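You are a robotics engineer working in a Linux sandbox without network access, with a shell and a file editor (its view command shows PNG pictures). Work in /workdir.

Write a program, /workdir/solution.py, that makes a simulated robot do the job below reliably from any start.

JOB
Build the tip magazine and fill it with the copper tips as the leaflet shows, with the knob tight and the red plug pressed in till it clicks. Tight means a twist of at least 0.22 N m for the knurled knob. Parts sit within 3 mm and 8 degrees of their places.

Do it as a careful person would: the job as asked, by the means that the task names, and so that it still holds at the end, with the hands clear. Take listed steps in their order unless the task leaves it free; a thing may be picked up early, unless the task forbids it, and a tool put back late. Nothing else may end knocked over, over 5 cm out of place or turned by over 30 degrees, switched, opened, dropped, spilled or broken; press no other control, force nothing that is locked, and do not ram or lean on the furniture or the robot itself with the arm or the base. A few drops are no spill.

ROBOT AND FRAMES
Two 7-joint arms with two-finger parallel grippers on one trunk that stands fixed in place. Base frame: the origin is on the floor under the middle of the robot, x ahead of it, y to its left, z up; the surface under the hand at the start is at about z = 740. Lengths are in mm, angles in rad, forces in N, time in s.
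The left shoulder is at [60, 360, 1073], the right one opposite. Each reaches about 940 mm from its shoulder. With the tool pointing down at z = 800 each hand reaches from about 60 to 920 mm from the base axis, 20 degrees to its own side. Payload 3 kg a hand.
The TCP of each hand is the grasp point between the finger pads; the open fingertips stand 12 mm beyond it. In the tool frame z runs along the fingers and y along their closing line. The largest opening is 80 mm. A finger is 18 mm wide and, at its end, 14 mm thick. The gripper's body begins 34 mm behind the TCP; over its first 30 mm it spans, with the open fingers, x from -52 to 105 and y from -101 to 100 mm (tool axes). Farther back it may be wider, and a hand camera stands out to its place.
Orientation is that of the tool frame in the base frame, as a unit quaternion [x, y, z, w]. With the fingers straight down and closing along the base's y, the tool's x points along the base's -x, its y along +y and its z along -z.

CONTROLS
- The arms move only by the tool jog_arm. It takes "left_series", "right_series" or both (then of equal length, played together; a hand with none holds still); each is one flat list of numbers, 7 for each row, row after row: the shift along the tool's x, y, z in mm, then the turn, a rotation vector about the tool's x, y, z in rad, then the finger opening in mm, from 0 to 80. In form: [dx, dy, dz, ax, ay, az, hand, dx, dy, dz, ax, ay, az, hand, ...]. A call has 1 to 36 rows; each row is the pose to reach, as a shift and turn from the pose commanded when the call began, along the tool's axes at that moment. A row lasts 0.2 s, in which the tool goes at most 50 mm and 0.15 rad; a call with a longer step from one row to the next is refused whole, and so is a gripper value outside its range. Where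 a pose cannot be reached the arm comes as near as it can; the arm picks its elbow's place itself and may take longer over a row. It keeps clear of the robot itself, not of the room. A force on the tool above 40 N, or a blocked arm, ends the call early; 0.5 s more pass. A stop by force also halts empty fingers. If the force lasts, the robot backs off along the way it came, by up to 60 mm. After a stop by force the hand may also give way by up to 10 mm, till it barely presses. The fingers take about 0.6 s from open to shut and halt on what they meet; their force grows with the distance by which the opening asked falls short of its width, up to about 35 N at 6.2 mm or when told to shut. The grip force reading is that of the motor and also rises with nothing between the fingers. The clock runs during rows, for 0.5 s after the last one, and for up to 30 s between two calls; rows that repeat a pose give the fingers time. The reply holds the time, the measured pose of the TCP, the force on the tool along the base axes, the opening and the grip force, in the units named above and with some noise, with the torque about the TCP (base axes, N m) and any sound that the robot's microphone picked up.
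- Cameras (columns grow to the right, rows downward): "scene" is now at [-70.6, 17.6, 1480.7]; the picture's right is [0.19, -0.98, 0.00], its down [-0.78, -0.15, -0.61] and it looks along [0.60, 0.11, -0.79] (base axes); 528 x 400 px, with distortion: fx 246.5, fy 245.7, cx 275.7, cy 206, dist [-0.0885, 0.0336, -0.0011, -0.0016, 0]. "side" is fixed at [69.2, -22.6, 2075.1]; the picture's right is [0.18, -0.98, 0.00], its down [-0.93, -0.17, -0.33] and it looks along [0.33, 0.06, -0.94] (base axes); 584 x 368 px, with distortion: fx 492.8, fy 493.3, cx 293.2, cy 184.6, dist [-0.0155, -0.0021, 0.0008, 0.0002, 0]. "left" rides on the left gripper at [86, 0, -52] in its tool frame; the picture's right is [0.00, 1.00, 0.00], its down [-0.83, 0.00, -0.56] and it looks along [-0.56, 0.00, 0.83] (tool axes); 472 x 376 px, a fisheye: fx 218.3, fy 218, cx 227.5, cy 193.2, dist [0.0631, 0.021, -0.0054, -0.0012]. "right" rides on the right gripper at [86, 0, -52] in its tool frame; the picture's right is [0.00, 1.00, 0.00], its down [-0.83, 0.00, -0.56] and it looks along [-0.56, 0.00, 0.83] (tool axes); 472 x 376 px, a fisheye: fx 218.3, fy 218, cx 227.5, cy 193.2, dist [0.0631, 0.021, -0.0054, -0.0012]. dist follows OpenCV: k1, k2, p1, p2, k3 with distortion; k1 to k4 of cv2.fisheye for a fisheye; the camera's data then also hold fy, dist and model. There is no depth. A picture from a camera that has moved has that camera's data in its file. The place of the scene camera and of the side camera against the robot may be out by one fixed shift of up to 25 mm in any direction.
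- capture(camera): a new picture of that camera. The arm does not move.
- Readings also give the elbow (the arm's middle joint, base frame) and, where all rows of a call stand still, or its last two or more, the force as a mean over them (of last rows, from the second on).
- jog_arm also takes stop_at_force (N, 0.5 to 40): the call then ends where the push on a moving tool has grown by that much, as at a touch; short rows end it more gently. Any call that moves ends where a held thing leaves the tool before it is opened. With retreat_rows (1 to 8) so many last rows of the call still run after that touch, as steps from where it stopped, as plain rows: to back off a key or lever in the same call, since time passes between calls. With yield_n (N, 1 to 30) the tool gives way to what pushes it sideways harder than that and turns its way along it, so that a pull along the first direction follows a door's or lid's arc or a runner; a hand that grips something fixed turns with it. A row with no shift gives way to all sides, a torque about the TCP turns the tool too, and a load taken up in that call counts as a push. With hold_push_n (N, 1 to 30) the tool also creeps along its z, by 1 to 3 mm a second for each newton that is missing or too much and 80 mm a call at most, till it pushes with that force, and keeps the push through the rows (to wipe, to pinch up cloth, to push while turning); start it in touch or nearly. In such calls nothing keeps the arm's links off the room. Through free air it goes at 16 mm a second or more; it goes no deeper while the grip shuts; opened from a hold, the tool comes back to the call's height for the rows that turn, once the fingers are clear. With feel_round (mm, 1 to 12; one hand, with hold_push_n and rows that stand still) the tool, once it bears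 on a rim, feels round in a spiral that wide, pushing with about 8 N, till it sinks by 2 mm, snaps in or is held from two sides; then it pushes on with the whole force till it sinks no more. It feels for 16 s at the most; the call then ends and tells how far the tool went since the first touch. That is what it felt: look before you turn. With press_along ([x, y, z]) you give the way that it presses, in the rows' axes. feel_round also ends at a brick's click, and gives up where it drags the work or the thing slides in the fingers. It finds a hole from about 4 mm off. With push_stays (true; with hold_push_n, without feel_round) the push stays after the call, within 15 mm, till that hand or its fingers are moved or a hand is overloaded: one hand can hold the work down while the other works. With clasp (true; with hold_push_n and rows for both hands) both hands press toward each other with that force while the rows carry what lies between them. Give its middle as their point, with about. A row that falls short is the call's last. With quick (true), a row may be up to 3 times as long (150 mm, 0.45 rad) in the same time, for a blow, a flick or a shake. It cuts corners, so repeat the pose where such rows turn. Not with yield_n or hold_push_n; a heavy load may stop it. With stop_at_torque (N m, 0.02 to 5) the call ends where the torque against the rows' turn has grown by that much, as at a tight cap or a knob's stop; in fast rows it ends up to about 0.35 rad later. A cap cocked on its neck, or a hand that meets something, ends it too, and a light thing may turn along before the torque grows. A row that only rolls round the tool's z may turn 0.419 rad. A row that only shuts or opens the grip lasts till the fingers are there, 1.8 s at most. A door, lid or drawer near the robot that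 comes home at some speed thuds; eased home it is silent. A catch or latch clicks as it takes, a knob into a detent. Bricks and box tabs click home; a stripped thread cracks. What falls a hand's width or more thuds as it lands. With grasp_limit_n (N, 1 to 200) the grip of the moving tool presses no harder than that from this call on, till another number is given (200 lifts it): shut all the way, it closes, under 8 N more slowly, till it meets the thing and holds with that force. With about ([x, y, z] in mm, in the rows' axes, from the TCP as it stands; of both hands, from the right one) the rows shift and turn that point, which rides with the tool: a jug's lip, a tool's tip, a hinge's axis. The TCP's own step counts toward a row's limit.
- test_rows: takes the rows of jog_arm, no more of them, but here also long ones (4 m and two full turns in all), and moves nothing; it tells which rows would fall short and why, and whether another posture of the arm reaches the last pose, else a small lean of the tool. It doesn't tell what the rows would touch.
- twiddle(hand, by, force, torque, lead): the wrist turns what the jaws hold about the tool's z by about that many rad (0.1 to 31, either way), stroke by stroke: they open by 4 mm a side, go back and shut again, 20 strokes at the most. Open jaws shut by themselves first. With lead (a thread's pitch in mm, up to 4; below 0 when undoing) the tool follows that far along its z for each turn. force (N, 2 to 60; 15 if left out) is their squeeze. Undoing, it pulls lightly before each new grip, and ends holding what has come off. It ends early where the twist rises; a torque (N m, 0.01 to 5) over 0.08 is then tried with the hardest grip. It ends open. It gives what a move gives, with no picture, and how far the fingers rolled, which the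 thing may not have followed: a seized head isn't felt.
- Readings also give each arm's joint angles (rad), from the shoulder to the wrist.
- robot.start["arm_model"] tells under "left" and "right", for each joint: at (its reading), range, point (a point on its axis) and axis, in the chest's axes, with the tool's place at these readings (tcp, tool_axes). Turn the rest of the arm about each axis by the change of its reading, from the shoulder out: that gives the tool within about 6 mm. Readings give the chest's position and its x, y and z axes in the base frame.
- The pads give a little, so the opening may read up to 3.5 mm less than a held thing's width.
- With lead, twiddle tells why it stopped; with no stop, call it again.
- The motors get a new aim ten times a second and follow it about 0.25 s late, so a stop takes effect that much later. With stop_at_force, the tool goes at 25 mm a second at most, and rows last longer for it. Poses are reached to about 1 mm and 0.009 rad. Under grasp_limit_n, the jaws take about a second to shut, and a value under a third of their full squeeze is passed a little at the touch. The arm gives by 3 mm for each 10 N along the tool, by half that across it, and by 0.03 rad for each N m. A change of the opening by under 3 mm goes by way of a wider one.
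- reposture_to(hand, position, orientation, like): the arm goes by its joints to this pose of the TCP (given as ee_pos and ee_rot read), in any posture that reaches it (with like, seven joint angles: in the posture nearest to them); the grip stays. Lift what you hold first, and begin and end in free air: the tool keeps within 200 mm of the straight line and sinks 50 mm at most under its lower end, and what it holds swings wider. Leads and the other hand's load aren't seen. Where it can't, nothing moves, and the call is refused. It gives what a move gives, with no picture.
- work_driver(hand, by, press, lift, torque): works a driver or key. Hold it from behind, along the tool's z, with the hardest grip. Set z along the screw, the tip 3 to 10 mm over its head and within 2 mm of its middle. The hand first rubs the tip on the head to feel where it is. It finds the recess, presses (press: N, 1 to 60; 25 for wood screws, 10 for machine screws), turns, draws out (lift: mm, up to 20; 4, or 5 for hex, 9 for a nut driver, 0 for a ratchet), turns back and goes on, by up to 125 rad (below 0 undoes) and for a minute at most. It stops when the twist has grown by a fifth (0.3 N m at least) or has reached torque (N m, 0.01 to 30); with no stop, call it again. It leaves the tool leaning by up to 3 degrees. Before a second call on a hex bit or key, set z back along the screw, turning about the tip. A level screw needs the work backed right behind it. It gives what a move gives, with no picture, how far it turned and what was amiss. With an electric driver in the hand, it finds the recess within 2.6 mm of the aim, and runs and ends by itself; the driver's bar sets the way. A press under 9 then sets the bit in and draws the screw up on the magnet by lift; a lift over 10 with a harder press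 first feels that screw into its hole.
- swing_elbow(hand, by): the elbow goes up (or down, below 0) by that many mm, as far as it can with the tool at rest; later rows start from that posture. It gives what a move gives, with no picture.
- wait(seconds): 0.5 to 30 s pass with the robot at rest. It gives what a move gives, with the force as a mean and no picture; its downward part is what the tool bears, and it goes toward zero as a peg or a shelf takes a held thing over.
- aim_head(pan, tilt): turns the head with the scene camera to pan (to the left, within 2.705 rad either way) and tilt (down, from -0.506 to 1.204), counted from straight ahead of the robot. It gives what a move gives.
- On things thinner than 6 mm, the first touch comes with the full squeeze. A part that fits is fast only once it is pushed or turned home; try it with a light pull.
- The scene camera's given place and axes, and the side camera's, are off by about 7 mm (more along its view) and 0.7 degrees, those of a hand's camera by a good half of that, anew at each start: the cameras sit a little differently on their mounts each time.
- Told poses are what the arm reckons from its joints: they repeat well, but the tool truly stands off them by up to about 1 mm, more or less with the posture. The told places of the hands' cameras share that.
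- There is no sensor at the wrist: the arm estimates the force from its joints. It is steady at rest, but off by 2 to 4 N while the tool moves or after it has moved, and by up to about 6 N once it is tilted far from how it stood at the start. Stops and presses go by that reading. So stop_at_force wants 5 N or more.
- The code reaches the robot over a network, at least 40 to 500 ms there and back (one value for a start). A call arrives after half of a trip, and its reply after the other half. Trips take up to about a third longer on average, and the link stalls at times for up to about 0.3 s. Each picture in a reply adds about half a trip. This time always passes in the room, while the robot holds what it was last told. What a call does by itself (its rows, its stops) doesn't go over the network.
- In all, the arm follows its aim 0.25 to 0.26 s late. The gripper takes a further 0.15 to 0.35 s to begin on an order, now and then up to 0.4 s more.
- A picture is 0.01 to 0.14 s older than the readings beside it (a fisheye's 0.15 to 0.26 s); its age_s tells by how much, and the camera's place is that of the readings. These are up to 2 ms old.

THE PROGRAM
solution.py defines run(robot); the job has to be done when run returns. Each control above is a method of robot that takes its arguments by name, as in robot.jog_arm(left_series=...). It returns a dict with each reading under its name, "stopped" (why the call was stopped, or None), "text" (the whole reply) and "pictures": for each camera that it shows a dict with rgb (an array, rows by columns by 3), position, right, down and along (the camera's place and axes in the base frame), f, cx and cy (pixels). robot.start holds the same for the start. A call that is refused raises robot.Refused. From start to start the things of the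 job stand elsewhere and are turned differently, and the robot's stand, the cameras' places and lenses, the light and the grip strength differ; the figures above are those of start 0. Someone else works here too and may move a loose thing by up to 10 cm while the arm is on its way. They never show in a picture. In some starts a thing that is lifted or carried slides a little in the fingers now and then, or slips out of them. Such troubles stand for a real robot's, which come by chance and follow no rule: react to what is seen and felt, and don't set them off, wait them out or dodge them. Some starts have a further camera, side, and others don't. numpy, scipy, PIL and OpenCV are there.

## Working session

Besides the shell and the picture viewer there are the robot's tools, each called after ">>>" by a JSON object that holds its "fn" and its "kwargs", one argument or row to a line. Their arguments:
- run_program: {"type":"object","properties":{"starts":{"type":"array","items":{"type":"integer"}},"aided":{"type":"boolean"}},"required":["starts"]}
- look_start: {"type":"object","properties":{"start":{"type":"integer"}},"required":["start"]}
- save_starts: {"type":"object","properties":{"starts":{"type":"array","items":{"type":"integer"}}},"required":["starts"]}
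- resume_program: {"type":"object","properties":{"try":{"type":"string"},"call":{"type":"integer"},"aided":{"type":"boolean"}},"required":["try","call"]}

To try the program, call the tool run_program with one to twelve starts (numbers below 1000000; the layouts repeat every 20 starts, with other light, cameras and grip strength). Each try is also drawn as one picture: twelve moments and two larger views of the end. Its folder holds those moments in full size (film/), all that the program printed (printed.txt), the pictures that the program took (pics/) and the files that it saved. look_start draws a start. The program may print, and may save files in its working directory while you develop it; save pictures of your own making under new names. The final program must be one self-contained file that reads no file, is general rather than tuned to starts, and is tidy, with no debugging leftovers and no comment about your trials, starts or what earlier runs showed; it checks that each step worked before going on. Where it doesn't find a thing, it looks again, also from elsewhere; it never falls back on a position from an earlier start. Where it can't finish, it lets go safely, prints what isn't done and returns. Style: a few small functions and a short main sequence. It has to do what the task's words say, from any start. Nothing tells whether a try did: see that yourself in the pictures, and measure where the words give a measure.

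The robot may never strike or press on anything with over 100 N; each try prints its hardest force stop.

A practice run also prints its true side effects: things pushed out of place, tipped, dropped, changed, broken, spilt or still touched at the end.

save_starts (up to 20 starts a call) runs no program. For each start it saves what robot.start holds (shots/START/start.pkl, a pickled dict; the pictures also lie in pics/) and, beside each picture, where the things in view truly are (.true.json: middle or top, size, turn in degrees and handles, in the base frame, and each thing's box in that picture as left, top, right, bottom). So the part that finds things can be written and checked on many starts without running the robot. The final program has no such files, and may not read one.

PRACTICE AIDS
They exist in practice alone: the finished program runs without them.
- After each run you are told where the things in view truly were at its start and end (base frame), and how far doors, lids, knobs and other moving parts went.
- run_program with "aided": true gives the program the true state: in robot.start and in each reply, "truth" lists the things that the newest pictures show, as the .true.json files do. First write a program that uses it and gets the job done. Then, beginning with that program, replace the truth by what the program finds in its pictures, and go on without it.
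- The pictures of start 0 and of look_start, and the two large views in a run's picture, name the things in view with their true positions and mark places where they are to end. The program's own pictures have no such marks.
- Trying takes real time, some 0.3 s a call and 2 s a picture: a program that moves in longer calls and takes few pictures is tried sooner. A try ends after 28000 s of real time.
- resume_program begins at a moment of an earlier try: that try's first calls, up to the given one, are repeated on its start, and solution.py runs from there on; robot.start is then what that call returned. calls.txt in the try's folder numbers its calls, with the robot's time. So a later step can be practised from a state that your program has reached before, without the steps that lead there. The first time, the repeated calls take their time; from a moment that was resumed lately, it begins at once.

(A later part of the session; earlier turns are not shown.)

View /workdir/v/a.png

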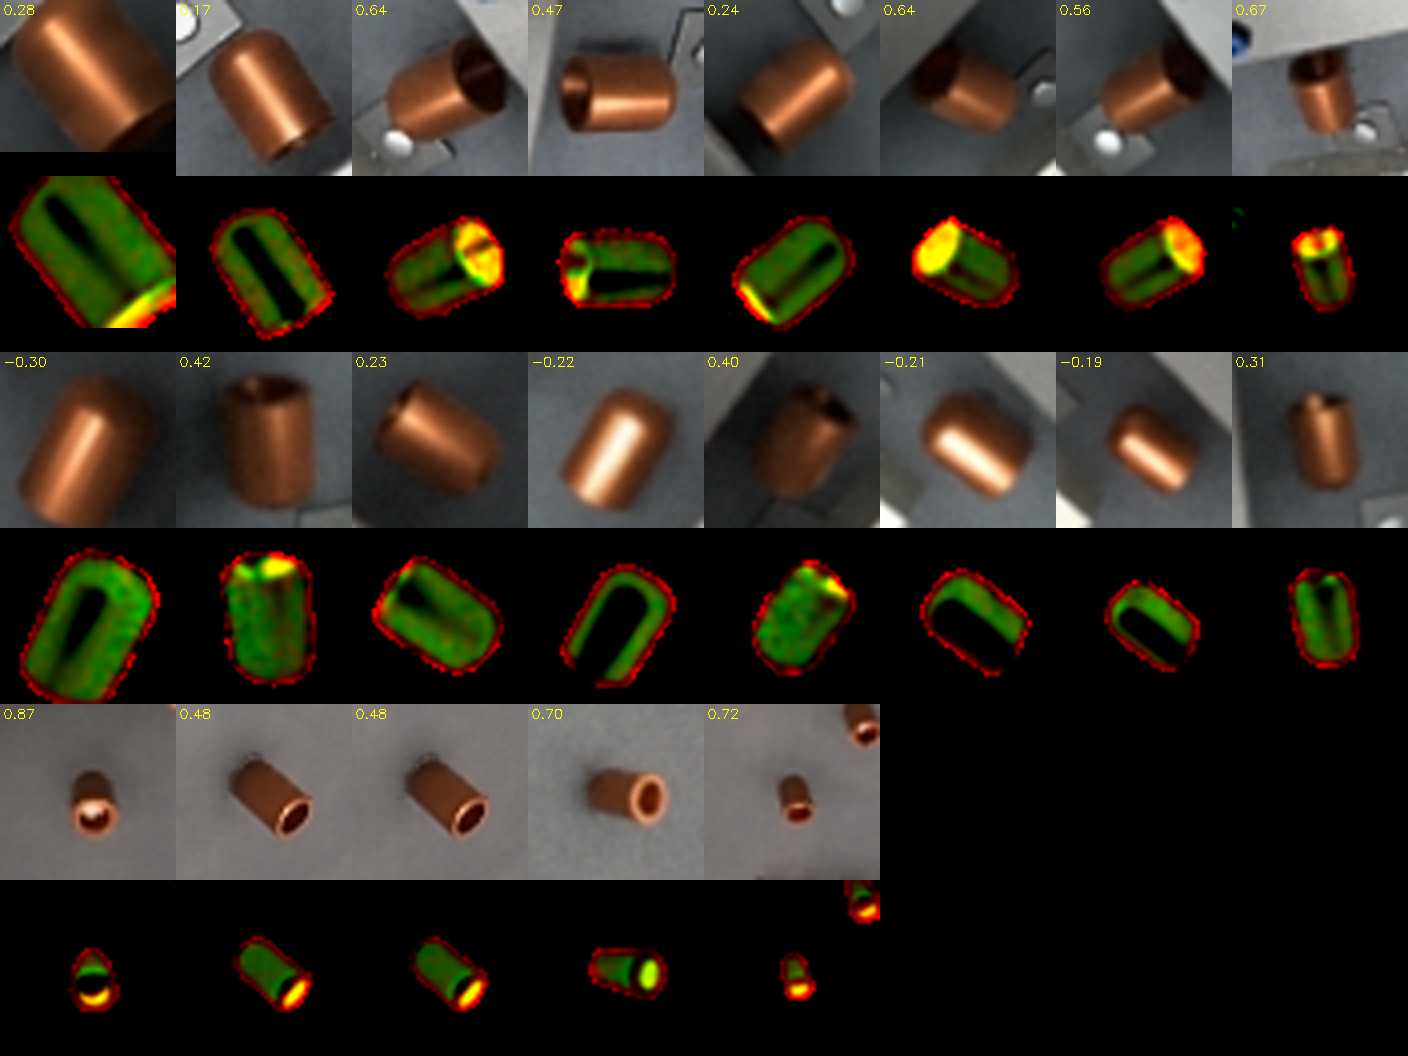

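```bash
cd /workdir; ls; wc -l src/*.py; cat src/a_geom.py
```

```text
M0.pkl
M1.pkl
M2.pkl
ba.py
cam.py
core.py
d1.py
d2.py
d3.py
dev.py
dims.py
exp1.py
exp2.py
exp3.py
lib0.py
mont.py
pics
runs
shots
solution.py
src
start0
t_find.py
truth.py
v
wrap.py
  228 src/a_geom.py
  177 src/b_vision.py
  137 src/c_find.py
   63 src/d_hand.py
  605 total
"""Builds the tip magazine: bush, drum, four large and four small tips, cover, knob, plug.

Poses are 4 x 4 matrices in the base frame, in mm. A part's frame lies in the middle of its
underside with z along its axis; the plate's frame lies at the foot of the spindle with x toward
the guide post. Everything is measured by fitting outlines to the hand cameras' pictures.
"""
from dataclasses import dataclass
from functools import cached_property
from itertools import product

import cv2
import numpy as np
from numpy.linalg import inv, norm
from scipy import fft, ndimage
from scipy.spatial.transform import Rotation

TABLE = 740.0
DEG = np.pi / 180


class Trouble(Exception):
    """A step did not work."""


# ---------------------------------------------------------------- poses

def shift(x=0.0, y=0.0, z=0.0):
    pose = np.eye(4)
    pose[:3, 3] = x, y, z
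    return pose


def turn(x=0.0, y=0.0, z=0.0):
    pose = np.eye(4)
    pose[:3, :3] = cv2.Rodrigues(np.array([x, y, z], float))[0]
    return pose


def apply(pose, points):
    return np.asarray(points) @ pose[:3, :3].T + pose[:3, 3]


def nudged(pose, by):
    """The pose shifted by by[:3] and turned about its own origin by by[3:6], in base axes."""
    return shift(*(pose[:3, 3] + by[:3])) @ turn(*by[3:6]) @ shift(*-pose[:3, 3]) @ pose


def rotvec(pose):
    return Rotation.from_matrix(pose[:3, :3]).as_rotvec()


def wrap(angle, period=2 * np.pi):
    return (angle + period / 2) % period - period / 2


def bearing(vector):
    return np.arctan2(vector[1], vector[0])


def tilt(pose):
    return np.arccos(np.clip(pose[2, 2], -1, 1))


def apart(a, b):
    """The level distance between two poses."""
    return norm(a[:2, 3] - b[:2, 3])


def tool_pose(point, yaw=0.0, lean=0.0):
    """Fingers down at point, the camera looking along yaw; lean tips the hand away from it."""
    return shift(*point) @ turn(z=yaw) @ turn(y=np.pi + lean)


# ---------------------------------------------------------------- shapes

def circle(x, y, z, radius, count):
    """Points on a level circle and the tangents there."""
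    a = (np.arange(count) + 0.5) * 2 * np.pi / count
    c, s, zero = np.cos(a), np.sin(a), np.zeros(count)
    return np.c_[x + radius * c, y + radius * s, zero + z], np.c_[-s, c, zero]


def segment(start, end, count):
    """Points on a straight edge and the tangents there."""
    way = np.subtract(end, start, dtype=float)
    points = start + np.linspace(0.08, 0.92, count)[:, None] * way
    return points, np.tile(way / norm(way), (count, 1))


@dataclass(eq=False)
class Shape:
    """Upright tubes (x, y, outer radius, bore radius, bottom, top) and straight edges."""
    name: str
    colour: str
    tubes: list
    lines: tuple = ()
    grip_z: float = 0.0        # height of the TCP when the first tube is gripped from above
    rests: tuple = ((0, 0),)   # the (yaw, tilt), in degrees, in which it may lie on the table

    @property
    def width(self):
        return 2 * self.tubes[0][2]

    @property
    def radius(self):
        return max(tube[2] for tube in self.tubes)

    @property
    def height(self):
        return max(tube[5] for tube in self.tubes)

    def outline(self, eye):
        """Points and tangents of the edges that an eye at this place can see."""
        curves = [segment(a, b, 24) for a, b in self.lines]
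        for x, y, outer, bore, bottom, top in self.tubes:
            count = 20 if outer < 30 else 70
            near, far = (top, bottom) if eye[2] > (top + bottom) / 2 else (bottom, top)
            curves.append(circle(x, y, near, outer, count))
            if bore and eye[2] > top:
                curves.append(circle(x, y, top, bore, count))
            if top - bottom > 3:
                curves.append(circle(x, y, far, outer, count))
            if top - bottom > 8:
                toward = eye[:2] - (x, y)
                for side in (-1, 1):
                    a = bearing(toward) + side * np.arccos(outer / max(outer, norm(toward)))
                    at = x + outer * np.cos(a), y + outer * np.sin(a)
                    curves.append(segment((*at, bottom), (*at, top), 7))
        points, tangents = (np.vstack(c) for c in zip(*curves))
        seen = ~self.hides(points, eye)
        return points[seen], tangents[seen]

    def hides(self, points, eye, margin=-0.25):
        """Which points lie behind the tubes for this eye."""
        x, y, outer, _, bottom, top = np.array(self.tubes, float).T[:, :, None]
        way = eye - points + 1e-9
        ends = (np.stack([bottom - margin, top + margin]) - points[:, 2]) / way[:, 2]
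        enter, leave = np.clip(np.sort(ends, axis=0), 0, 1)
        dx, dy = points[:, 0] - x, points[:, 1] - y
        t = np.clip(-(dx * way[:, 0] + dy * way[:, 1]) / (way[:, :2] ** 2).sum(1), enter, leave)
        inside = np.hypot(dx + t * way[:, 0], dy + t * way[:, 1]) < outer + margin
        return (inside & (leave > enter) & (top > bottom)).any(0)

    @cached_property
    def cloud(self):
        """Points all over the tubes' walls and along the straight edges."""
        return np.vstack([circle(x, y, z, outer, int(8 + 2 * outer))[0]
                          for x, y, outer, _, bottom, top in self.tubes
                          for z in np.linspace(top, bottom, 2 + int((top - bottom) / 10))]
                         + [np.linspace(a, b, 40) for a, b in self.lines])


def pocket(index):
    """The seat of a tip in the drum; even ones are large."""
    return turn(z=index * np.pi / 4) @ shift(43, 0, 6)


def rectangle(x0, x1, half_width, z0, z1):
    corners = [(x0, -half_width, z0), (x0, half_width, z0), (x1, half_width, z1), (x1, -half_width, z1)]
    return tuple(zip(corners, corners[1:] + corners[:1]))


def turned(step, tilted=0, within=360):
    return tuple((yaw, tilted) for yaw in range(0, within, step))


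PLATE_TOP = 15.0
EITHER_END = ((0, 0), (0, 180))
PLATE = Shape('base plate', None,
              [(0, 0, 4.9, 0, 0, 51), (0, 0, 3.9, 0, 51, 64), (76, 0, 6.7, 0, 0, 36.5),
               (76, 0, 3.6, 0, 36.5, 46), (-16.5, -16.5, 3.9, 0, 0, 7)]
              + [(x, y, 6.3, 0, 0.3, 0.3) for x, y in product((-61, 81), (-76, 76))],
              rectangle(-72.7, 92.7, 87.7, -0.5, -0.5))
RACK = Shape('rack', None,
             [(x, y, 9.5 + x / 21, 0, 18, 18) for x, y in product((-21, 21), (-63, -21, 21, 63))],
             rectangle(-41, 41, 84, 18, 18))
LEAFLET = Shape('leaflet', 'white', [], rectangle(0, 190, 210, 0, 265))
BUSH = Shape('bronze bush', 'bronze', [(0, 0, 8.8, 5.4, 0, 36)],
             grip_z=35, rests=((0, 0),) + turned(30, 90, 180))
DRUM = Shape('drum', 'blue',
             [(0, 0, 15, 9.5, 6, 32), (0, 0, 57.8, 0, 0, 6)]
             + [(*pocket(i)[:2, 3], 12.8, 10.3, 6, 19.8) for i in (0, 2, 4, 6)]
             + [(*pocket(i)[:2, 3], 10.8, 8.3, 6, 19.8) for i in (1, 3, 5, 7)]
             + [(x, y, 4.3, 0, 6, 6) for x, y in product((-16.6, 16.6), repeat=2)],
             grip_z=33.5, rests=turned(10, within=90))
LARGE = Shape('large tip', 'copper', [(0, 0, 9.9, 7.2, 3, 27)],
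              grip_z=28, rests=EITHER_END + turned(30, 90))
SMALL = Shape('small tip', 'copper', [(0, 0, 7.9, 5.5, 3, 25)],
              grip_z=28, rests=EITHER_END + turned(30, 90))
COVER = Shape('cover', 'amber',
              [(0, 0, 13.8, 6, 4, 16), (0, 0, 60, 0, 1, 4), (-43, 0, 11.8, 0, 4, 4),
               (76, 0, 4.4, 0, 4, 4)],
              (((44, -38.8, 4), (80.5, -10, 4)), ((44, 38.8, 4), (80.5, 10, 4))),
              grip_z=18, rests=turned(12))
KNOB = Shape('knob', None, [(0, 0, 16.7, 4.7, 4.5, 19), (0, 0, 10, 0, 0, 4.5)], grip_z=17)
PLUG = Shape('red plug', 'red',
             [(0, 0, 7.9, 0, 7.5, 20.3), (0, 0, 15, 0, 5, 6.3), (0, 0, 12, 0, 0, 5)],
             grip_z=22, rests=EITHER_END + turned(30, 117))


@dataclass(eq=False)
class Thing:
    shape: Shape
    pose: np.ndarray
    quality: float = 0.0

    @property
    def cloud(self):
        return apply(self.pose, self.shape.cloud)

    @property
    def middle(self):
        return apply(self.pose, (0, 0, self.shape.height / 2))


def hand_boxes(opening):
    """The hand as boxes (low corner, high corner) in the tool frame, fingers and body first."""
    boxes = []
    for side in (-1, 1):
        for half, inner, outer, back, front in ((9, 0, 14, -9, 12), (10, 0, 20, -20, -9),
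                                                (10.5, 8, 26, -34, -20)):
            ys = sorted(side * (opening / 2 + y) for y in (inner, outer))
            boxes.append([(-half, ys[0], back), (half, ys[1], front)])
    return np.array(boxes + [[(-22, -102, -100), (22, 102, -34)], [(-53, -20, -90), (0, 20, -45)],
                             [(0, -17, -100), (98, 17, -44)], [(0, -17, -100), (110, 17, -52)],
                             [(-60, -85, -220), (60, 85, -112)]])
```

```bash
cd /workdir; cat src/b_vision.py
```

```text
# ---------------------------------------------------------------- pictures

ON_TABLE = np.array([20, 20, 0.02, 1e-5, 1e-5, 0.3])
UPRIGHT = np.array([5, 5, 0.7, 1e-5, 1e-5, 0.1])
MOUNT_PLAY = np.array([5, 5, 5, 0.01, 0.01, 0.01])
# Least and greatest hue, saturation and brightness, with the table taken as a grey of brightness 1.
COLOURS = {'red': ((-18, 0.35, 0.15), (10, 1, 9)), 'copper': ((10, 0.3, 0.12), (29, 1, 9)),
           'amber': ((29, 0.25, 0.4), (40, 0.56, 9)), 'bronze': ((34, 0.52, 0.12), (58, 1, 9)),
           'blue': ((200, 0.35, 0.12), (240, 1, 9)), 'white': ((-60, 0, 1.45), (300, 0.25, 9))}


def sample(image, pixels, interpolation=cv2.INTER_LINEAR):
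    return cv2.remap(image, pixels.astype(np.float32), None, interpolation)


class View:
    """A picture of a hand's fisheye camera, with where it was taken from."""

    def __init__(self, picture, tool, opening, mount):
        self.lens, self.tool, self.opening, self.mount = picture, tool, opening, mount
        self.image = cv2.GaussianBlur(np.asarray(picture['rgb'], np.float32), (0, 0), 0.7)
        self.told = np.eye(4)
        self.told[:3] = np.transpose([picture[k] for k in ('right', 'down', 'along', 'position')])

    @property
    def pose(self):
        return self.told @ shift(*self.mount[:3]) @ turn(*self.mount[3:])

    @property
    def eye(self):
        return self.pose[:3, 3]

    @cached_property
    def hsv(self):
        middle = self.image[20:250:3, 60:410:3].reshape(-1, 3) + 1
        grey = np.median(middle / middle.mean(1, keepdims=True), 0) * np.median(middle.mean(1))
        hsv = cv2.cvtColor(self.image / grey, cv2.COLOR_RGB2HSV)
        hsv[..., 0] = (hsv[..., 0] + 60) % 360 - 60
        return hsv

    @cached_property
    def masks(self):
        return {colour: cv2.inRange(self.hsv, *np.array(limits, float)) // 255
                for colour, limits in COLOURS.items()}

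    def pixels(self, points):
        x, y, z = np.moveaxis(apply(inv(self.pose), points), -1, 0)
        off_axis = np.hypot(x, y) + 1e-9
        angle = np.minimum(np.arctan2(off_axis, z), 1.5)
        scale = angle * np.polyval([*self.lens['dist'][3::-1], 1], angle ** 2) / off_axis
        return np.stack([self.lens['f'] * x * scale + self.lens['cx'] - 0.5,
                         self.lens['fy'] * y * scale + self.lens['cy'] - 0.5], -1)

    def frames(self, pixels):
        """Which pixels lie well inside the picture and its image circle."""
        rows, columns = self.image.shape[:2]
        u, v = pixels[..., 0], pixels[..., 1]
        lit = np.hypot(u - self.lens['cx'], v - self.lens['cy']) < 1.12 * self.lens['f']
        return lit & (u > 3) & (u < columns - 4) & (v > 3) & (v < rows - 4)

    def sees(self, points, others=()):
        """Which points are in the picture and hidden neither by the hand nor by the others."""
        eye, local = apply(inv(self.tool), self.eye), apply(inv(self.tool), points)
        ends = (hand_boxes(self.opening)[:7, :, None] - local) / (eye - local + 1e-9)
        behind_hand = np.maximum(ends.min(1).max(2), 0.03) < np.minimum(ends.max(1).min(2), 1)
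        seen = self.frames(self.pixels(points)) & ~behind_hand.any(0)
        for other in others:
            back = inv(other.pose)
            seen &= ~other.shape.hides(apply(back, points), apply(back, self.eye), 0.8)
        return seen

    @cached_property
    def open_sight(self):
        """1 where the picture shows the room, 0 on the hand and outside the image circle."""
        sight = self.frames(np.indices(self.image.shape[1::-1]).T).astype(np.uint8, order='C')
        for low, high in hand_boxes(self.opening)[:7]:
            cuts = np.linspace(low[1] - 1, high[1] + 1, 2 + int((high[1] - low[1]) / 20))
            for ys in zip(cuts, cuts[1:]):
                box = list(product((low[0] - 1, high[0] + 1), ys, (low[2] - 1, high[2] + 1)))
                cv2.fillConvexPoly(sight, self.hull(apply(self.tool, box)), 0, shift=3)
        return sight

    def hull(self, points):
        return cv2.convexHull(np.round(self.pixels(points) * 8).astype(np.int32))

    def overlap(self, thing):
        """How well the thing's silhouette agrees with the patch of its colour, from 0 to 1."""
        if thing.shape.colour is None:
            return 1.0
        pieces = [np.vstack([circle(x, y, z, outer, 20)[0] for z in ends])
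                  for x, y, outer, _, *ends in thing.shape.tubes]
        pieces += [np.vstack(thing.shape.lines)] if thing.shape.lines else []
        body = np.zeros_like(self.open_sight)
        for piece in pieces:
            cv2.fillConvexPoly(body, self.hull(apply(thing.pose, piece)), 1, shift=3)
        patch = self.masks[thing.shape.colour] & cv2.dilate(body, np.ones((13, 13))) & self.open_sight
        return np.count_nonzero(body & patch) / (np.count_nonzero(body & self.open_sight | patch) + 1)

    def edges(self, thing, span, others=()):
        """For each visible outline point: itself, the nearest edge's pixel, normal and weight."""
        points, tangents = thing.shape.outline(apply(inv(thing.pose), self.eye))
        seen = self.sees(apply(thing.pose, points), others)
        points, tangents = points[seen], tangents[seen]
        if not len(points):
            return points, np.zeros((0, 2)), np.zeros((0, 2)), np.zeros(0)
        at = self.pixels(apply(thing.pose, points))
        along = self.pixels(apply(thing.pose, points + 0.1 * tangents)) - at
        normals = along[:, ::-1] * (-1, 1) / (norm(along, axis=1, keepdims=True) + 1e-12)
        steps = np.arange(-span - 0.75, span + 0.76, 0.25)
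        colours = sample(self.image, at[:, None] + steps[:, None] * normals[:, None], cv2.INTER_CUBIC)
        slope = norm(colours[:, 4:] - colours[:, :-4], axis=2)
        before, here, after = slope[:, :-2], slope[:, 1:-1], slope[:, 2:]
        offsets = steps[3:-3] + 0.125 * (before - after) / np.minimum(before - 2 * here + after, -1e-3)
        contrast = np.maximum(here - 2, 0) / (colours[:, 3:-3].mean(2) + 25)
        contrast *= (here > before) & (here >= after)
        best = np.arange(len(at)), (contrast * np.exp(-(steps[3:-3] / span) ** 2)).argmax(1)
        offset = np.clip(offsets[best], -span, span)
        return points, at + offset[:, None] * normals, normals, np.minimum(contrast[best] / 0.1, 1)


def misfits(thing, views, matches):
    """How many pixels each outline point lies off its edge."""
    return np.concatenate([((view.pixels(apply(thing.pose, points)) - at) * normals).sum(1)
                           for view, (points, at, normals, _) in zip(views, matches)])


def settle(thing, views, adjust, slack, spans, others=()):
    """Finds the values for adjust() that lay the outline on the edges; returns each point's support."""
    values = np.zeros(len(slack))

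    def errors(trial):
        adjust(trial)
        return misfits(thing, views, matches)

    for span in spans:
        matches = [view.edges(thing, span, others) for view in views]
        strength = np.concatenate([match[3] for match in matches])
        error = errors(values)
        slopes = np.transpose([(errors(values + step) - error) / 1e-3
                               for step in np.diag(slack) * 1e-3])
        step = np.zeros(len(slack))
        for _ in range(4):
            weighted = slopes.T * strength / (1 + (3 * (error + slopes @ step) / span) ** 2)
            step = -np.linalg.solve(weighted @ slopes + np.eye(len(slack)),
                                    weighted @ error + values / slack)
        values += step * slack
        error = errors(values)
    return strength * np.exp(-error ** 2)


def share(support):
    """How much of an outline was found, from 0 to 1."""
    return support.sum() / max(len(support), 20)


def fit(thing, views, slack, spans=(5, 3, 2, 2), others=()):
    """Moves the thing, within about slack, to where the views show it."""
    start = thing.pose

    def adjust(values):
        thing.pose = nudged(start, values)

    return settle(thing, views, adjust, slack, spans, others)


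def fit_mount(plate, views):
    """Fits the plate and, with it, how the camera of these views sits on its hand."""
    start, mount = plate.pose, views[0].mount
    before = mount.copy()

    def adjust(values):
        plate.pose = nudged(start, values)
        mount[:] = before + values[6:]

    return settle(plate, views, adjust, np.r_[ON_TABLE, MOUNT_PLAY], (12, 9, 6, 4, 3, 2, 2))
```

```bash
cd /workdir; cat src/c_find.py src/d_hand.py
```

```text
# ---------------------------------------------------------------- finding things

BENCH = (220, 1100, -560, 640)
CELL = 2.0


def grid(area, height):
    """Points above the table, over an area given as (x from, x to, y from, y to)."""
    x, y = np.mgrid[area[0]:area[1]:CELL, area[2]:area[3]:CELL]
    return np.stack([x, y, np.full_like(x, TABLE + height)], -1)


def around(point, reach):
    return point[0] - reach, point[0] + reach, point[1] - reach, point[1] + reach


def blur(chart, sigma):
    return ndimage.gaussian_filter(chart, sigma / CELL)


def peaks(chart, least, spacing):
    """The cells where a chart has a local top over least, highest first."""
    tops = chart >= ndimage.maximum_filter(chart, int(spacing / CELL) * 2 + 1)
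    cells = []
    for cell in sorted(np.argwhere(tops & (chart > least)), key=lambda c: -chart[tuple(c)]):
        if all(norm(cell - other) > spacing / CELL for other in cells):
            cells.append(tuple(cell))
    return cells


def chart_of(views, points, read):
    """The mean of read(view, pixels) on a grid, the nearer views counting more."""
    total, weights = 0, 1e-3
    for view in views:
        pixels = view.pixels(points)
        weight = sample(view.open_sight, pixels) * (250 / norm(points - view.eye, axis=2)) ** 3
        total, weights = total + weight * read(view, pixels), weights + weight
    return total / weights


def colour_chart(views, points, colour):
    return chart_of(views, points, lambda view, pixels: sample(view.masks[colour], pixels))


def edge_directions(view, pixels):
    """Edges as complex numbers: twice the normal's angle, with a length that nears 1 when clear."""
    light = np.log(sample(view.image[..., 0], pixels) + 20)
    slope = ndimage.sobel(light, 0) + 1j * ndimage.sobel(light, 1)
    return slope ** 2 / (abs(slope) ** 2 + 0.1)


def match_template(chart, points, template, values, yaws, spin):
    """Where a template of valued points agrees best with a chart, as poses, best first."""
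    spectrum, found = fft.fft2(chart.astype(np.complex64)), []
    for yaw in yaws:
        kernel = np.zeros(chart.shape, np.complex64)
        cells = np.round(apply(turn(z=yaw), template)[:, :2] / CELL).astype(int)
        np.add.at(kernel, tuple((cells % chart.shape).T), values * np.exp(1j * spin * yaw))
        votes = fft.ifft2(spectrum * fft.fft2(kernel).conj()).real
        for cell in peaks(votes, 0.5 * votes.max(), 20)[:12]:
            found.append((votes[cell], shift(*points[cell][:2], TABLE) @ turn(z=yaw)))
    return [pose for _, pose in sorted(found, key=lambda pair: -pair[0])]


def match_face(shape, views, area, face, lift=0.0, yaws=(0,)):
    """Likely poses of an upright shape, by the edges of its face at that height."""
    points = grid(area, face + lift)
    template, tangents = shape.outline(np.array([0, 0, 1e4]))
    level = (abs(template[:, 2] - face) < 1) & (tangents[:, 2] == 0)
    values = -(tangents[level, 0] + 1j * tangents[level, 1]) ** 2
    chart = blur(chart_of(views, points, edge_directions), 1.2)
    return [shift(z=lift) @ pose for pose in match_template(chart, points, template[level], values, yaws, 2)]


def nearest_views(views, point, count=3, others=()):
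    corners = point + np.array([(0, 0, 0), (12, 0, 0), (-12, 0, 0), (0, 12, 0), (0, -12, 0)])
    showing = [view for view in views if view.sees(corners, others).sum() > 3]
    return sorted(showing, key=lambda view: norm(view.eye - point))[:count]


def find_fixture(shape, views, face, lift=0.0):
    """The base plate or the rack, or None."""
    found = [(0.5, None)]
    for pose in match_face(shape, views, BENCH, face, lift, np.arange(-90, 90, 2) * DEG)[:6]:
        near = nearest_views(views, pose[:3, 3])
        middle = np.mean(shape.lines, (0, 1))
        for flip in (np.eye(4), shift(2 * middle[0]) @ turn(z=np.pi)) if near else ():
            thing = Thing(shape, pose @ flip)
            found.append((share(fit(thing, near, ON_TABLE + (0, 0, 6, 0, 0, 0))), thing))
    return max(found, key=lambda pair: pair[0])[1]


def find_leaflet(views):
    """The leaflet, by the long white edge on which it stands."""
    points = grid(BENCH, 4)
    template = np.array(list(product(range(-15, 16, 3), range(-240, 241, 3), [0])))
    values = np.where((template[:, 0] > 0) & (abs(template[:, 1]) < 210), 1.0, -0.6)
    chart = colour_chart(views, points, 'white')
    return Thing(LEAFLET, match_template(chart, points, template, values, np.arange(-50, 50, 2) * DEG, 0)[0])


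def resting(shape, point, yaw=0.0, tilted=0.0):
    """The pose of a shape lying on the table with its middle over a point."""
    pose = turn(z=yaw) @ turn(y=tilted) @ shift(z=-shape.height / 2)
    lowest = apply(pose, shape.cloud)[:, 2].min() if tilted else pose[2, 3]
    return shift(point[0], point[1], TABLE - lowest) @ pose


def identify(shapes, point, views, others=()):
    """Which of the shapes lies at this point, and how; None if none of them does."""
    def weigh(thing, spans):
        support = fit(thing, views, ON_TABLE, spans, others)
        overlap = np.mean([view.overlap(thing) for view in views])
        thing.quality = share(support) * overlap
        return (support * overlap - 0.2).sum()

    guesses = [Thing(shape, resting(shape, point, yaw * DEG, tilted * DEG))
               for shape in shapes for yaw, tilted in shape.rests]
    guesses.sort(key=lambda thing: -weigh(thing, (6, 3)))
    return max(guesses[:4], key=lambda thing: weigh(thing, (3, 2, 2)))


def find_parts(shape, views, area, others=()):
    """All parts of this shape's colour that lie on the table in the area, the clearest first."""
    if shape.colour:
        points = grid(area, 0.4 * shape.height)
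        disc = cv2.getStructuringElement(cv2.MORPH_ELLIPSE, (round(shape.radius / CELL) * 2 + 1,) * 2)
        chart = cv2.filter2D(colour_chart(views, points, shape.colour), -1, disc / disc.sum())
        places = [points[cell] for cell in peaks(blur(chart, 3), 0.3, 1.3 * shape.radius)[:20]]
    else:
        places = [pose[:3, 3] for pose in match_face(shape, views, area, shape.height)]
    shapes = (LARGE, SMALL) if shape.colour == 'copper' else (shape,)
    found = [identify(shapes, place, near, others) for place in places
             if (near := nearest_views(views, place, others=others))]
    return sorted(found, key=lambda thing: -thing.quality)


# ---------------------------------------------------------------- hands

class Hand:
    """One arm with its gripper and camera."""

    def __init__(self, robot, side):
        self.robot, self.side, self.reply = robot, side, robot.start
        self.sign = 1 if side == 'left' else -1
        self.shoulder = np.add(robot.start['chest position'], robot.start['arm_model'][side]['point'][0])
        self.aim, self.opening = self.pose, 80.0
        self.mount = np.zeros(6)

    def read(self, name):
        return np.array(self.reply[f'{self.side}_{name}'], float)

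    @property
    def pose(self):
        return shift(*self.read('ee_pos')) @ turn(*Rotation.from_quat(self.read('ee_rot')).as_rotvec())

    def wrist_turn(self, pose):
        """How far the last joint is from the middle of its range at this pose."""
        outward = bearing(pose[:3, 3] - self.shoulder)
        return wrap(bearing(pose[:, 1]) - np.pi / 2 - outward + self.sign * np.pi / 4)

    def coordinates(self, pose):
        """Place, yaw, lean and roll, with the yaw counted within the wrist's range."""
        yaw, lean, roll = Rotation.from_matrix((pose @ turn(y=-np.pi))[:3, :3]).as_euler('ZYX')
        middle = bearing(pose[:3, 3] - self.shoulder) - self.sign * np.pi / 4
        return np.r_[pose[:3, 3], middle + wrap(yaw - middle), lean, roll]

    def reaches(self, pose):
        wrist = apply(pose, (0, 0, -207)) - self.shoulder
        return 290 < norm(wrist) < 795 and abs(self.wrist_turn(pose)) < 145 * DEG

    def do(self, control, **arguments):
        self.reply = getattr(self.robot, control)(**arguments)
        return self.reply

    def move(self, *poses, opening=None, step=45.0, rest=0, **options):
        """Goes through the poses by step mm a row; returns whether nothing stopped it."""
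        self.opening = self.opening if opening is None else float(opening)
        path, goal = [self.coordinates(self.aim)], self.aim
        for goal in poses:
            way = self.coordinates(goal) - path[-1]
            count = int(max(norm(way[:3]) / step, np.abs(way[3:]).sum() / 0.14)) + 1
            path += [path[-1] + way * (k + 1) / count for k in range(count)]
        path = [shift(*c[:3]) @ turn(z=c[3]) @ turn(y=c[4]) @ turn(x=c[5]) @ turn(y=np.pi)
                for c in path[1:] + path[-1:] * rest]
        for first in range(0, len(path), 36):
            piece = path[first:first + 36]
            rows = [[*row[:3, 3], *rotvec(row), self.opening] for row in inv(self.aim) @ piece]
            self.do('jog_arm', **{f'{self.side}_series': np.ravel(rows).tolist()}, **options)
            self.aim = piece[-1]
            if self.reply['stopped'] or 'out of reach' in self.reply['text']:
                self.aim = self.pose
                return False
        return True

    def look(self):
        picture = self.robot.capture(camera=self.side)['pictures'][self.side]
        return View(picture, self.pose, float(self.read('grip_width')), self.mount)
```

```bash
cd /workdir; cat dev.py wrap.py exp3.py t_find.py truth.py
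```

```text
import glob,pickle,json,time,os,sys
os.environ['OMP_NUM_THREADS']='1'; os.environ['OPENBLAS_NUM_THREADS']='1'
open('/workdir/core.py','w').write(''.join(open(f).read() for f in sorted(glob.glob('/workdir/src/[a-z]_*.py'))))
import core
from core import *
from mont import mont
from truth import truth
np.set_printoptions(precision=2,suppress=True,linewidth=170)
def told(r,s):
    T=shift(*r[s+'_ee_pos']); T[:3,:3]=Rotation.from_quat(r[s+'_ee_rot']).as_matrix(); return T
def overlay(view,things,size=300,others=(),pad=10,focus=None):
    qs=[]
    for t in things:
        P,_=t.shape.outline(apply(inv(t.pose),view.eye)); P=apply(t.pose,P); q=view.pixels(P); s=view.sees(P,[o for o in list(others)+list(things) if o is not t]); qs.append(q[s] if s.any() else q[:1])
    q=np.vstack(qs); f=q if focus is None else qs[focus]
    lo=np.clip(f.min(0)-pad,0,[440,350]).astype(int); hi=np.clip(f.max(0)+pad,lo+20,[472,376]).astype(int); S=size/max(hi-lo)
    im=cv2.resize(view.lens['rgb'][lo[1]:hi[1],lo[0]:hi[0]],None,fx=S,fy=S,interpolation=cv2.INTER_CUBIC)
    im=(255*(im/255)**.7).astype(np.uint8)
    for k,qq in enumerate(qs):
      for u in qq: cv2.circle(im,tuple((((u-lo+.5)*S-.5)*8).astype(int)),5,[(0,255,0),(255,255,0),(0,255,255),(255,0,255)][k%4],-1,cv2.LINE_AA,3)
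    return im
import re
def load(run):
    d=glob.glob(f'/workdir/runs/{run}')[-1]; start,log=pickle.load(open(d+'/log.pkl','rb'))
    mounts={'left':np.zeros(6),'right':np.zeros(6)}; last=start; views=[]
    for i,(name,kw,r) in enumerate(log):
        if 'left_ee_pos' in r: last=r
        if name=='capture' and kw['camera'] in mounts:
            s=kw['camera']; v=View(r['pictures'][s],told(last,s),last[s+'_grip_width'],mounts[s]); v.side=s; v.truth=r.get('truth'); v.call=i+1; views.append(v)
    return views,log,mounts
def survey_views(run):
    V,log,M=load(run); V=V[:14]
    plate=find_fixture(PLATE,V[:1],0,15) or find_fixture(PLATE,V[1:2],0,15); plate.pose[2,3]=755
    for vs in(V[4:9],V[9:14]): fit_mount(plate,vs)
    T=[]
    for v in V:
        for t in v.truth or []:
            if t not in T: T.append(t)
    return V,plate,T

NAME={'bronze bush':BUSH,'magazine drum':DRUM,'large copper tip':LARGE,'small copper tip':SMALL,'amber magazine cover':COVER,'knurled knob':KNOB,'dust plug':PLUG}
def versus(t,T):
    m=apply(t.pose,(12.5,0,8)) if t.shape is COVER else t.middle
    c=[x for x in T if x['name'] in NAME]
    if not c: return None,99
    b=min(c,key=lambda x:norm(np.array(x['centre'])-m)); return b,(m-b['centre'])[:2]


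# ======== practice recorder (not part of the final program)
_run = run
def run(robot):
    import pickle, time
    log = []
    class Proxy:
        start = robot.start
        Refused = robot.Refused
        def __getattr__(s, name):
            def call(**kw):
                r = getattr(robot, name)(**kw)
                log.append((name, kw, r))
                globals()['CALL'] = len(log)
                return r
            return call
    t0 = time.time()
    try:
        _run(Proxy())
    finally:
        pickle.dump((robot.start, log), open('log.pkl', 'wb'))
        print('real', round(time.time() - t0), 'cpu', round(time.process_time()))
def run(robot):
    np.set_printoptions(precision=3,suppress=True,linewidth=170)
    hands=[Hand(robot,'left'),Hand(robot,'right')]
    views=[]
    for h in hands:
        h.move(tool_pose((520,50+h.sign*230,1010),0,20*DEG),rest=2); views.append(h.look())
    sc,plate=max((find_plate(v) for v in views),key=lambda p:p[0])
    c=plate.pose[:3,3]
    for h in hands:
        h.move(tool_pose((700,c[1]+h.sign*280,960),0,5*DEG),rest=2); views.append(h.look())
        h.move(tool_pose((420,h.sign*480,1000)))
    for h in hands:
        mid=bearing(c-h.shoulder)-h.sign*np.pi/4; vs=[]
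        for a,z in ((120,160),(40,110),(-40,160),(-120,110),(-120,200)):
            h.move(tool_pose(c+(0,0,z),mid+h.sign*a*DEG),rest=2); vs.append(h.look())
        p=Thing(PLATE,plate.pose.copy()); p.pose[2,3]=TABLE+PLATE_TOP
        print(h.side,round(fit_mount(p,vs),2),p.pose[:3,3],h.mount)
        h.move(tool_pose((420,h.sign*480,1000)))
from dev import *
for r in sys.argv[1:]:
    t0=time.time()
    V,p,T=survey_views(r); rack=find_fixture(RACK,V,18); lf=find_leaflet(V)
    print(r,p.pose[:3,3],rack and (rack.pose[:3,3]-p.pose[:3,3],round(bearing(rack.pose[:,0])/DEG)),apply(lf.pose,(95,0,0)),bearing(lf.pose[:,0])/DEG-90,[(t['name'][:5],t['centre'],t['yaw'],t['size'][::2]) for t in T if t['name'] not in NAME],round(time.time()-t0,1))
    for sh in(BUSH,DRUM,LARGE,COVER,KNOB,PLUG):
        t0=time.time(); o=[]
        for t in find_parts(sh,V,BENCH):
            b,e=versus(t,T); good=norm(e)<4 and NAME[b['name']] is t.shape and abs(tilt(t.pose)/DEG-b['tilt'])<10
            o.append(f'{t.quality:.2f}'+(f'({e[0]:.1f},{e[1]:.1f})' if good else f'X{t.middle[:2].round()}' if t.quality>.3 else 'x')+(f'T{tilt(t.pose)/DEG:.0f},{bearing(t.pose[:,2])/DEG:.0f}' if good and b['tilt'] else ''))
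        print('  ',sh.name,' '.join(o),f'{time.time()-t0:.1f}s')
import json,glob
def truth(i):
    out=[]
    for f in sorted(glob.glob(f'/workdir/shots/{i}/pics/*.true.json')):
        for t in json.load(open(f))['things']:
            if not any(o['name']==t['name'] and o['centre']==t['centre'] for o in out): out.append(t)
    return out
if __name__=='__main__':
  for i in range(20):
    T=truth(i)
    print(i,T[0]['foot_top_z'][0],' '.join(f"{t['name'].split()[0][:2] if 'tip' in t['name'] else t['name'].split()[-1][:4]}({t['centre'][0]:.0f},{t['centre'][1]:.0f}"+(f",y{t['yaw']:.0f}" if t['name'].split()[-1] in('drum','cover','leaflet') else '')+(f",TILT{t['tilt']}" if t['tilt'] else '')+')' for t in T))
  import collections
  s=collections.defaultdict(set)
  for i in range(20):
    for t in truth(i): s[t['name']].add(tuple(t['size']))
  for k,v in s.items(): print(k,v)
  print({k for i in range(20) for t in truth(i) for k in t})
```

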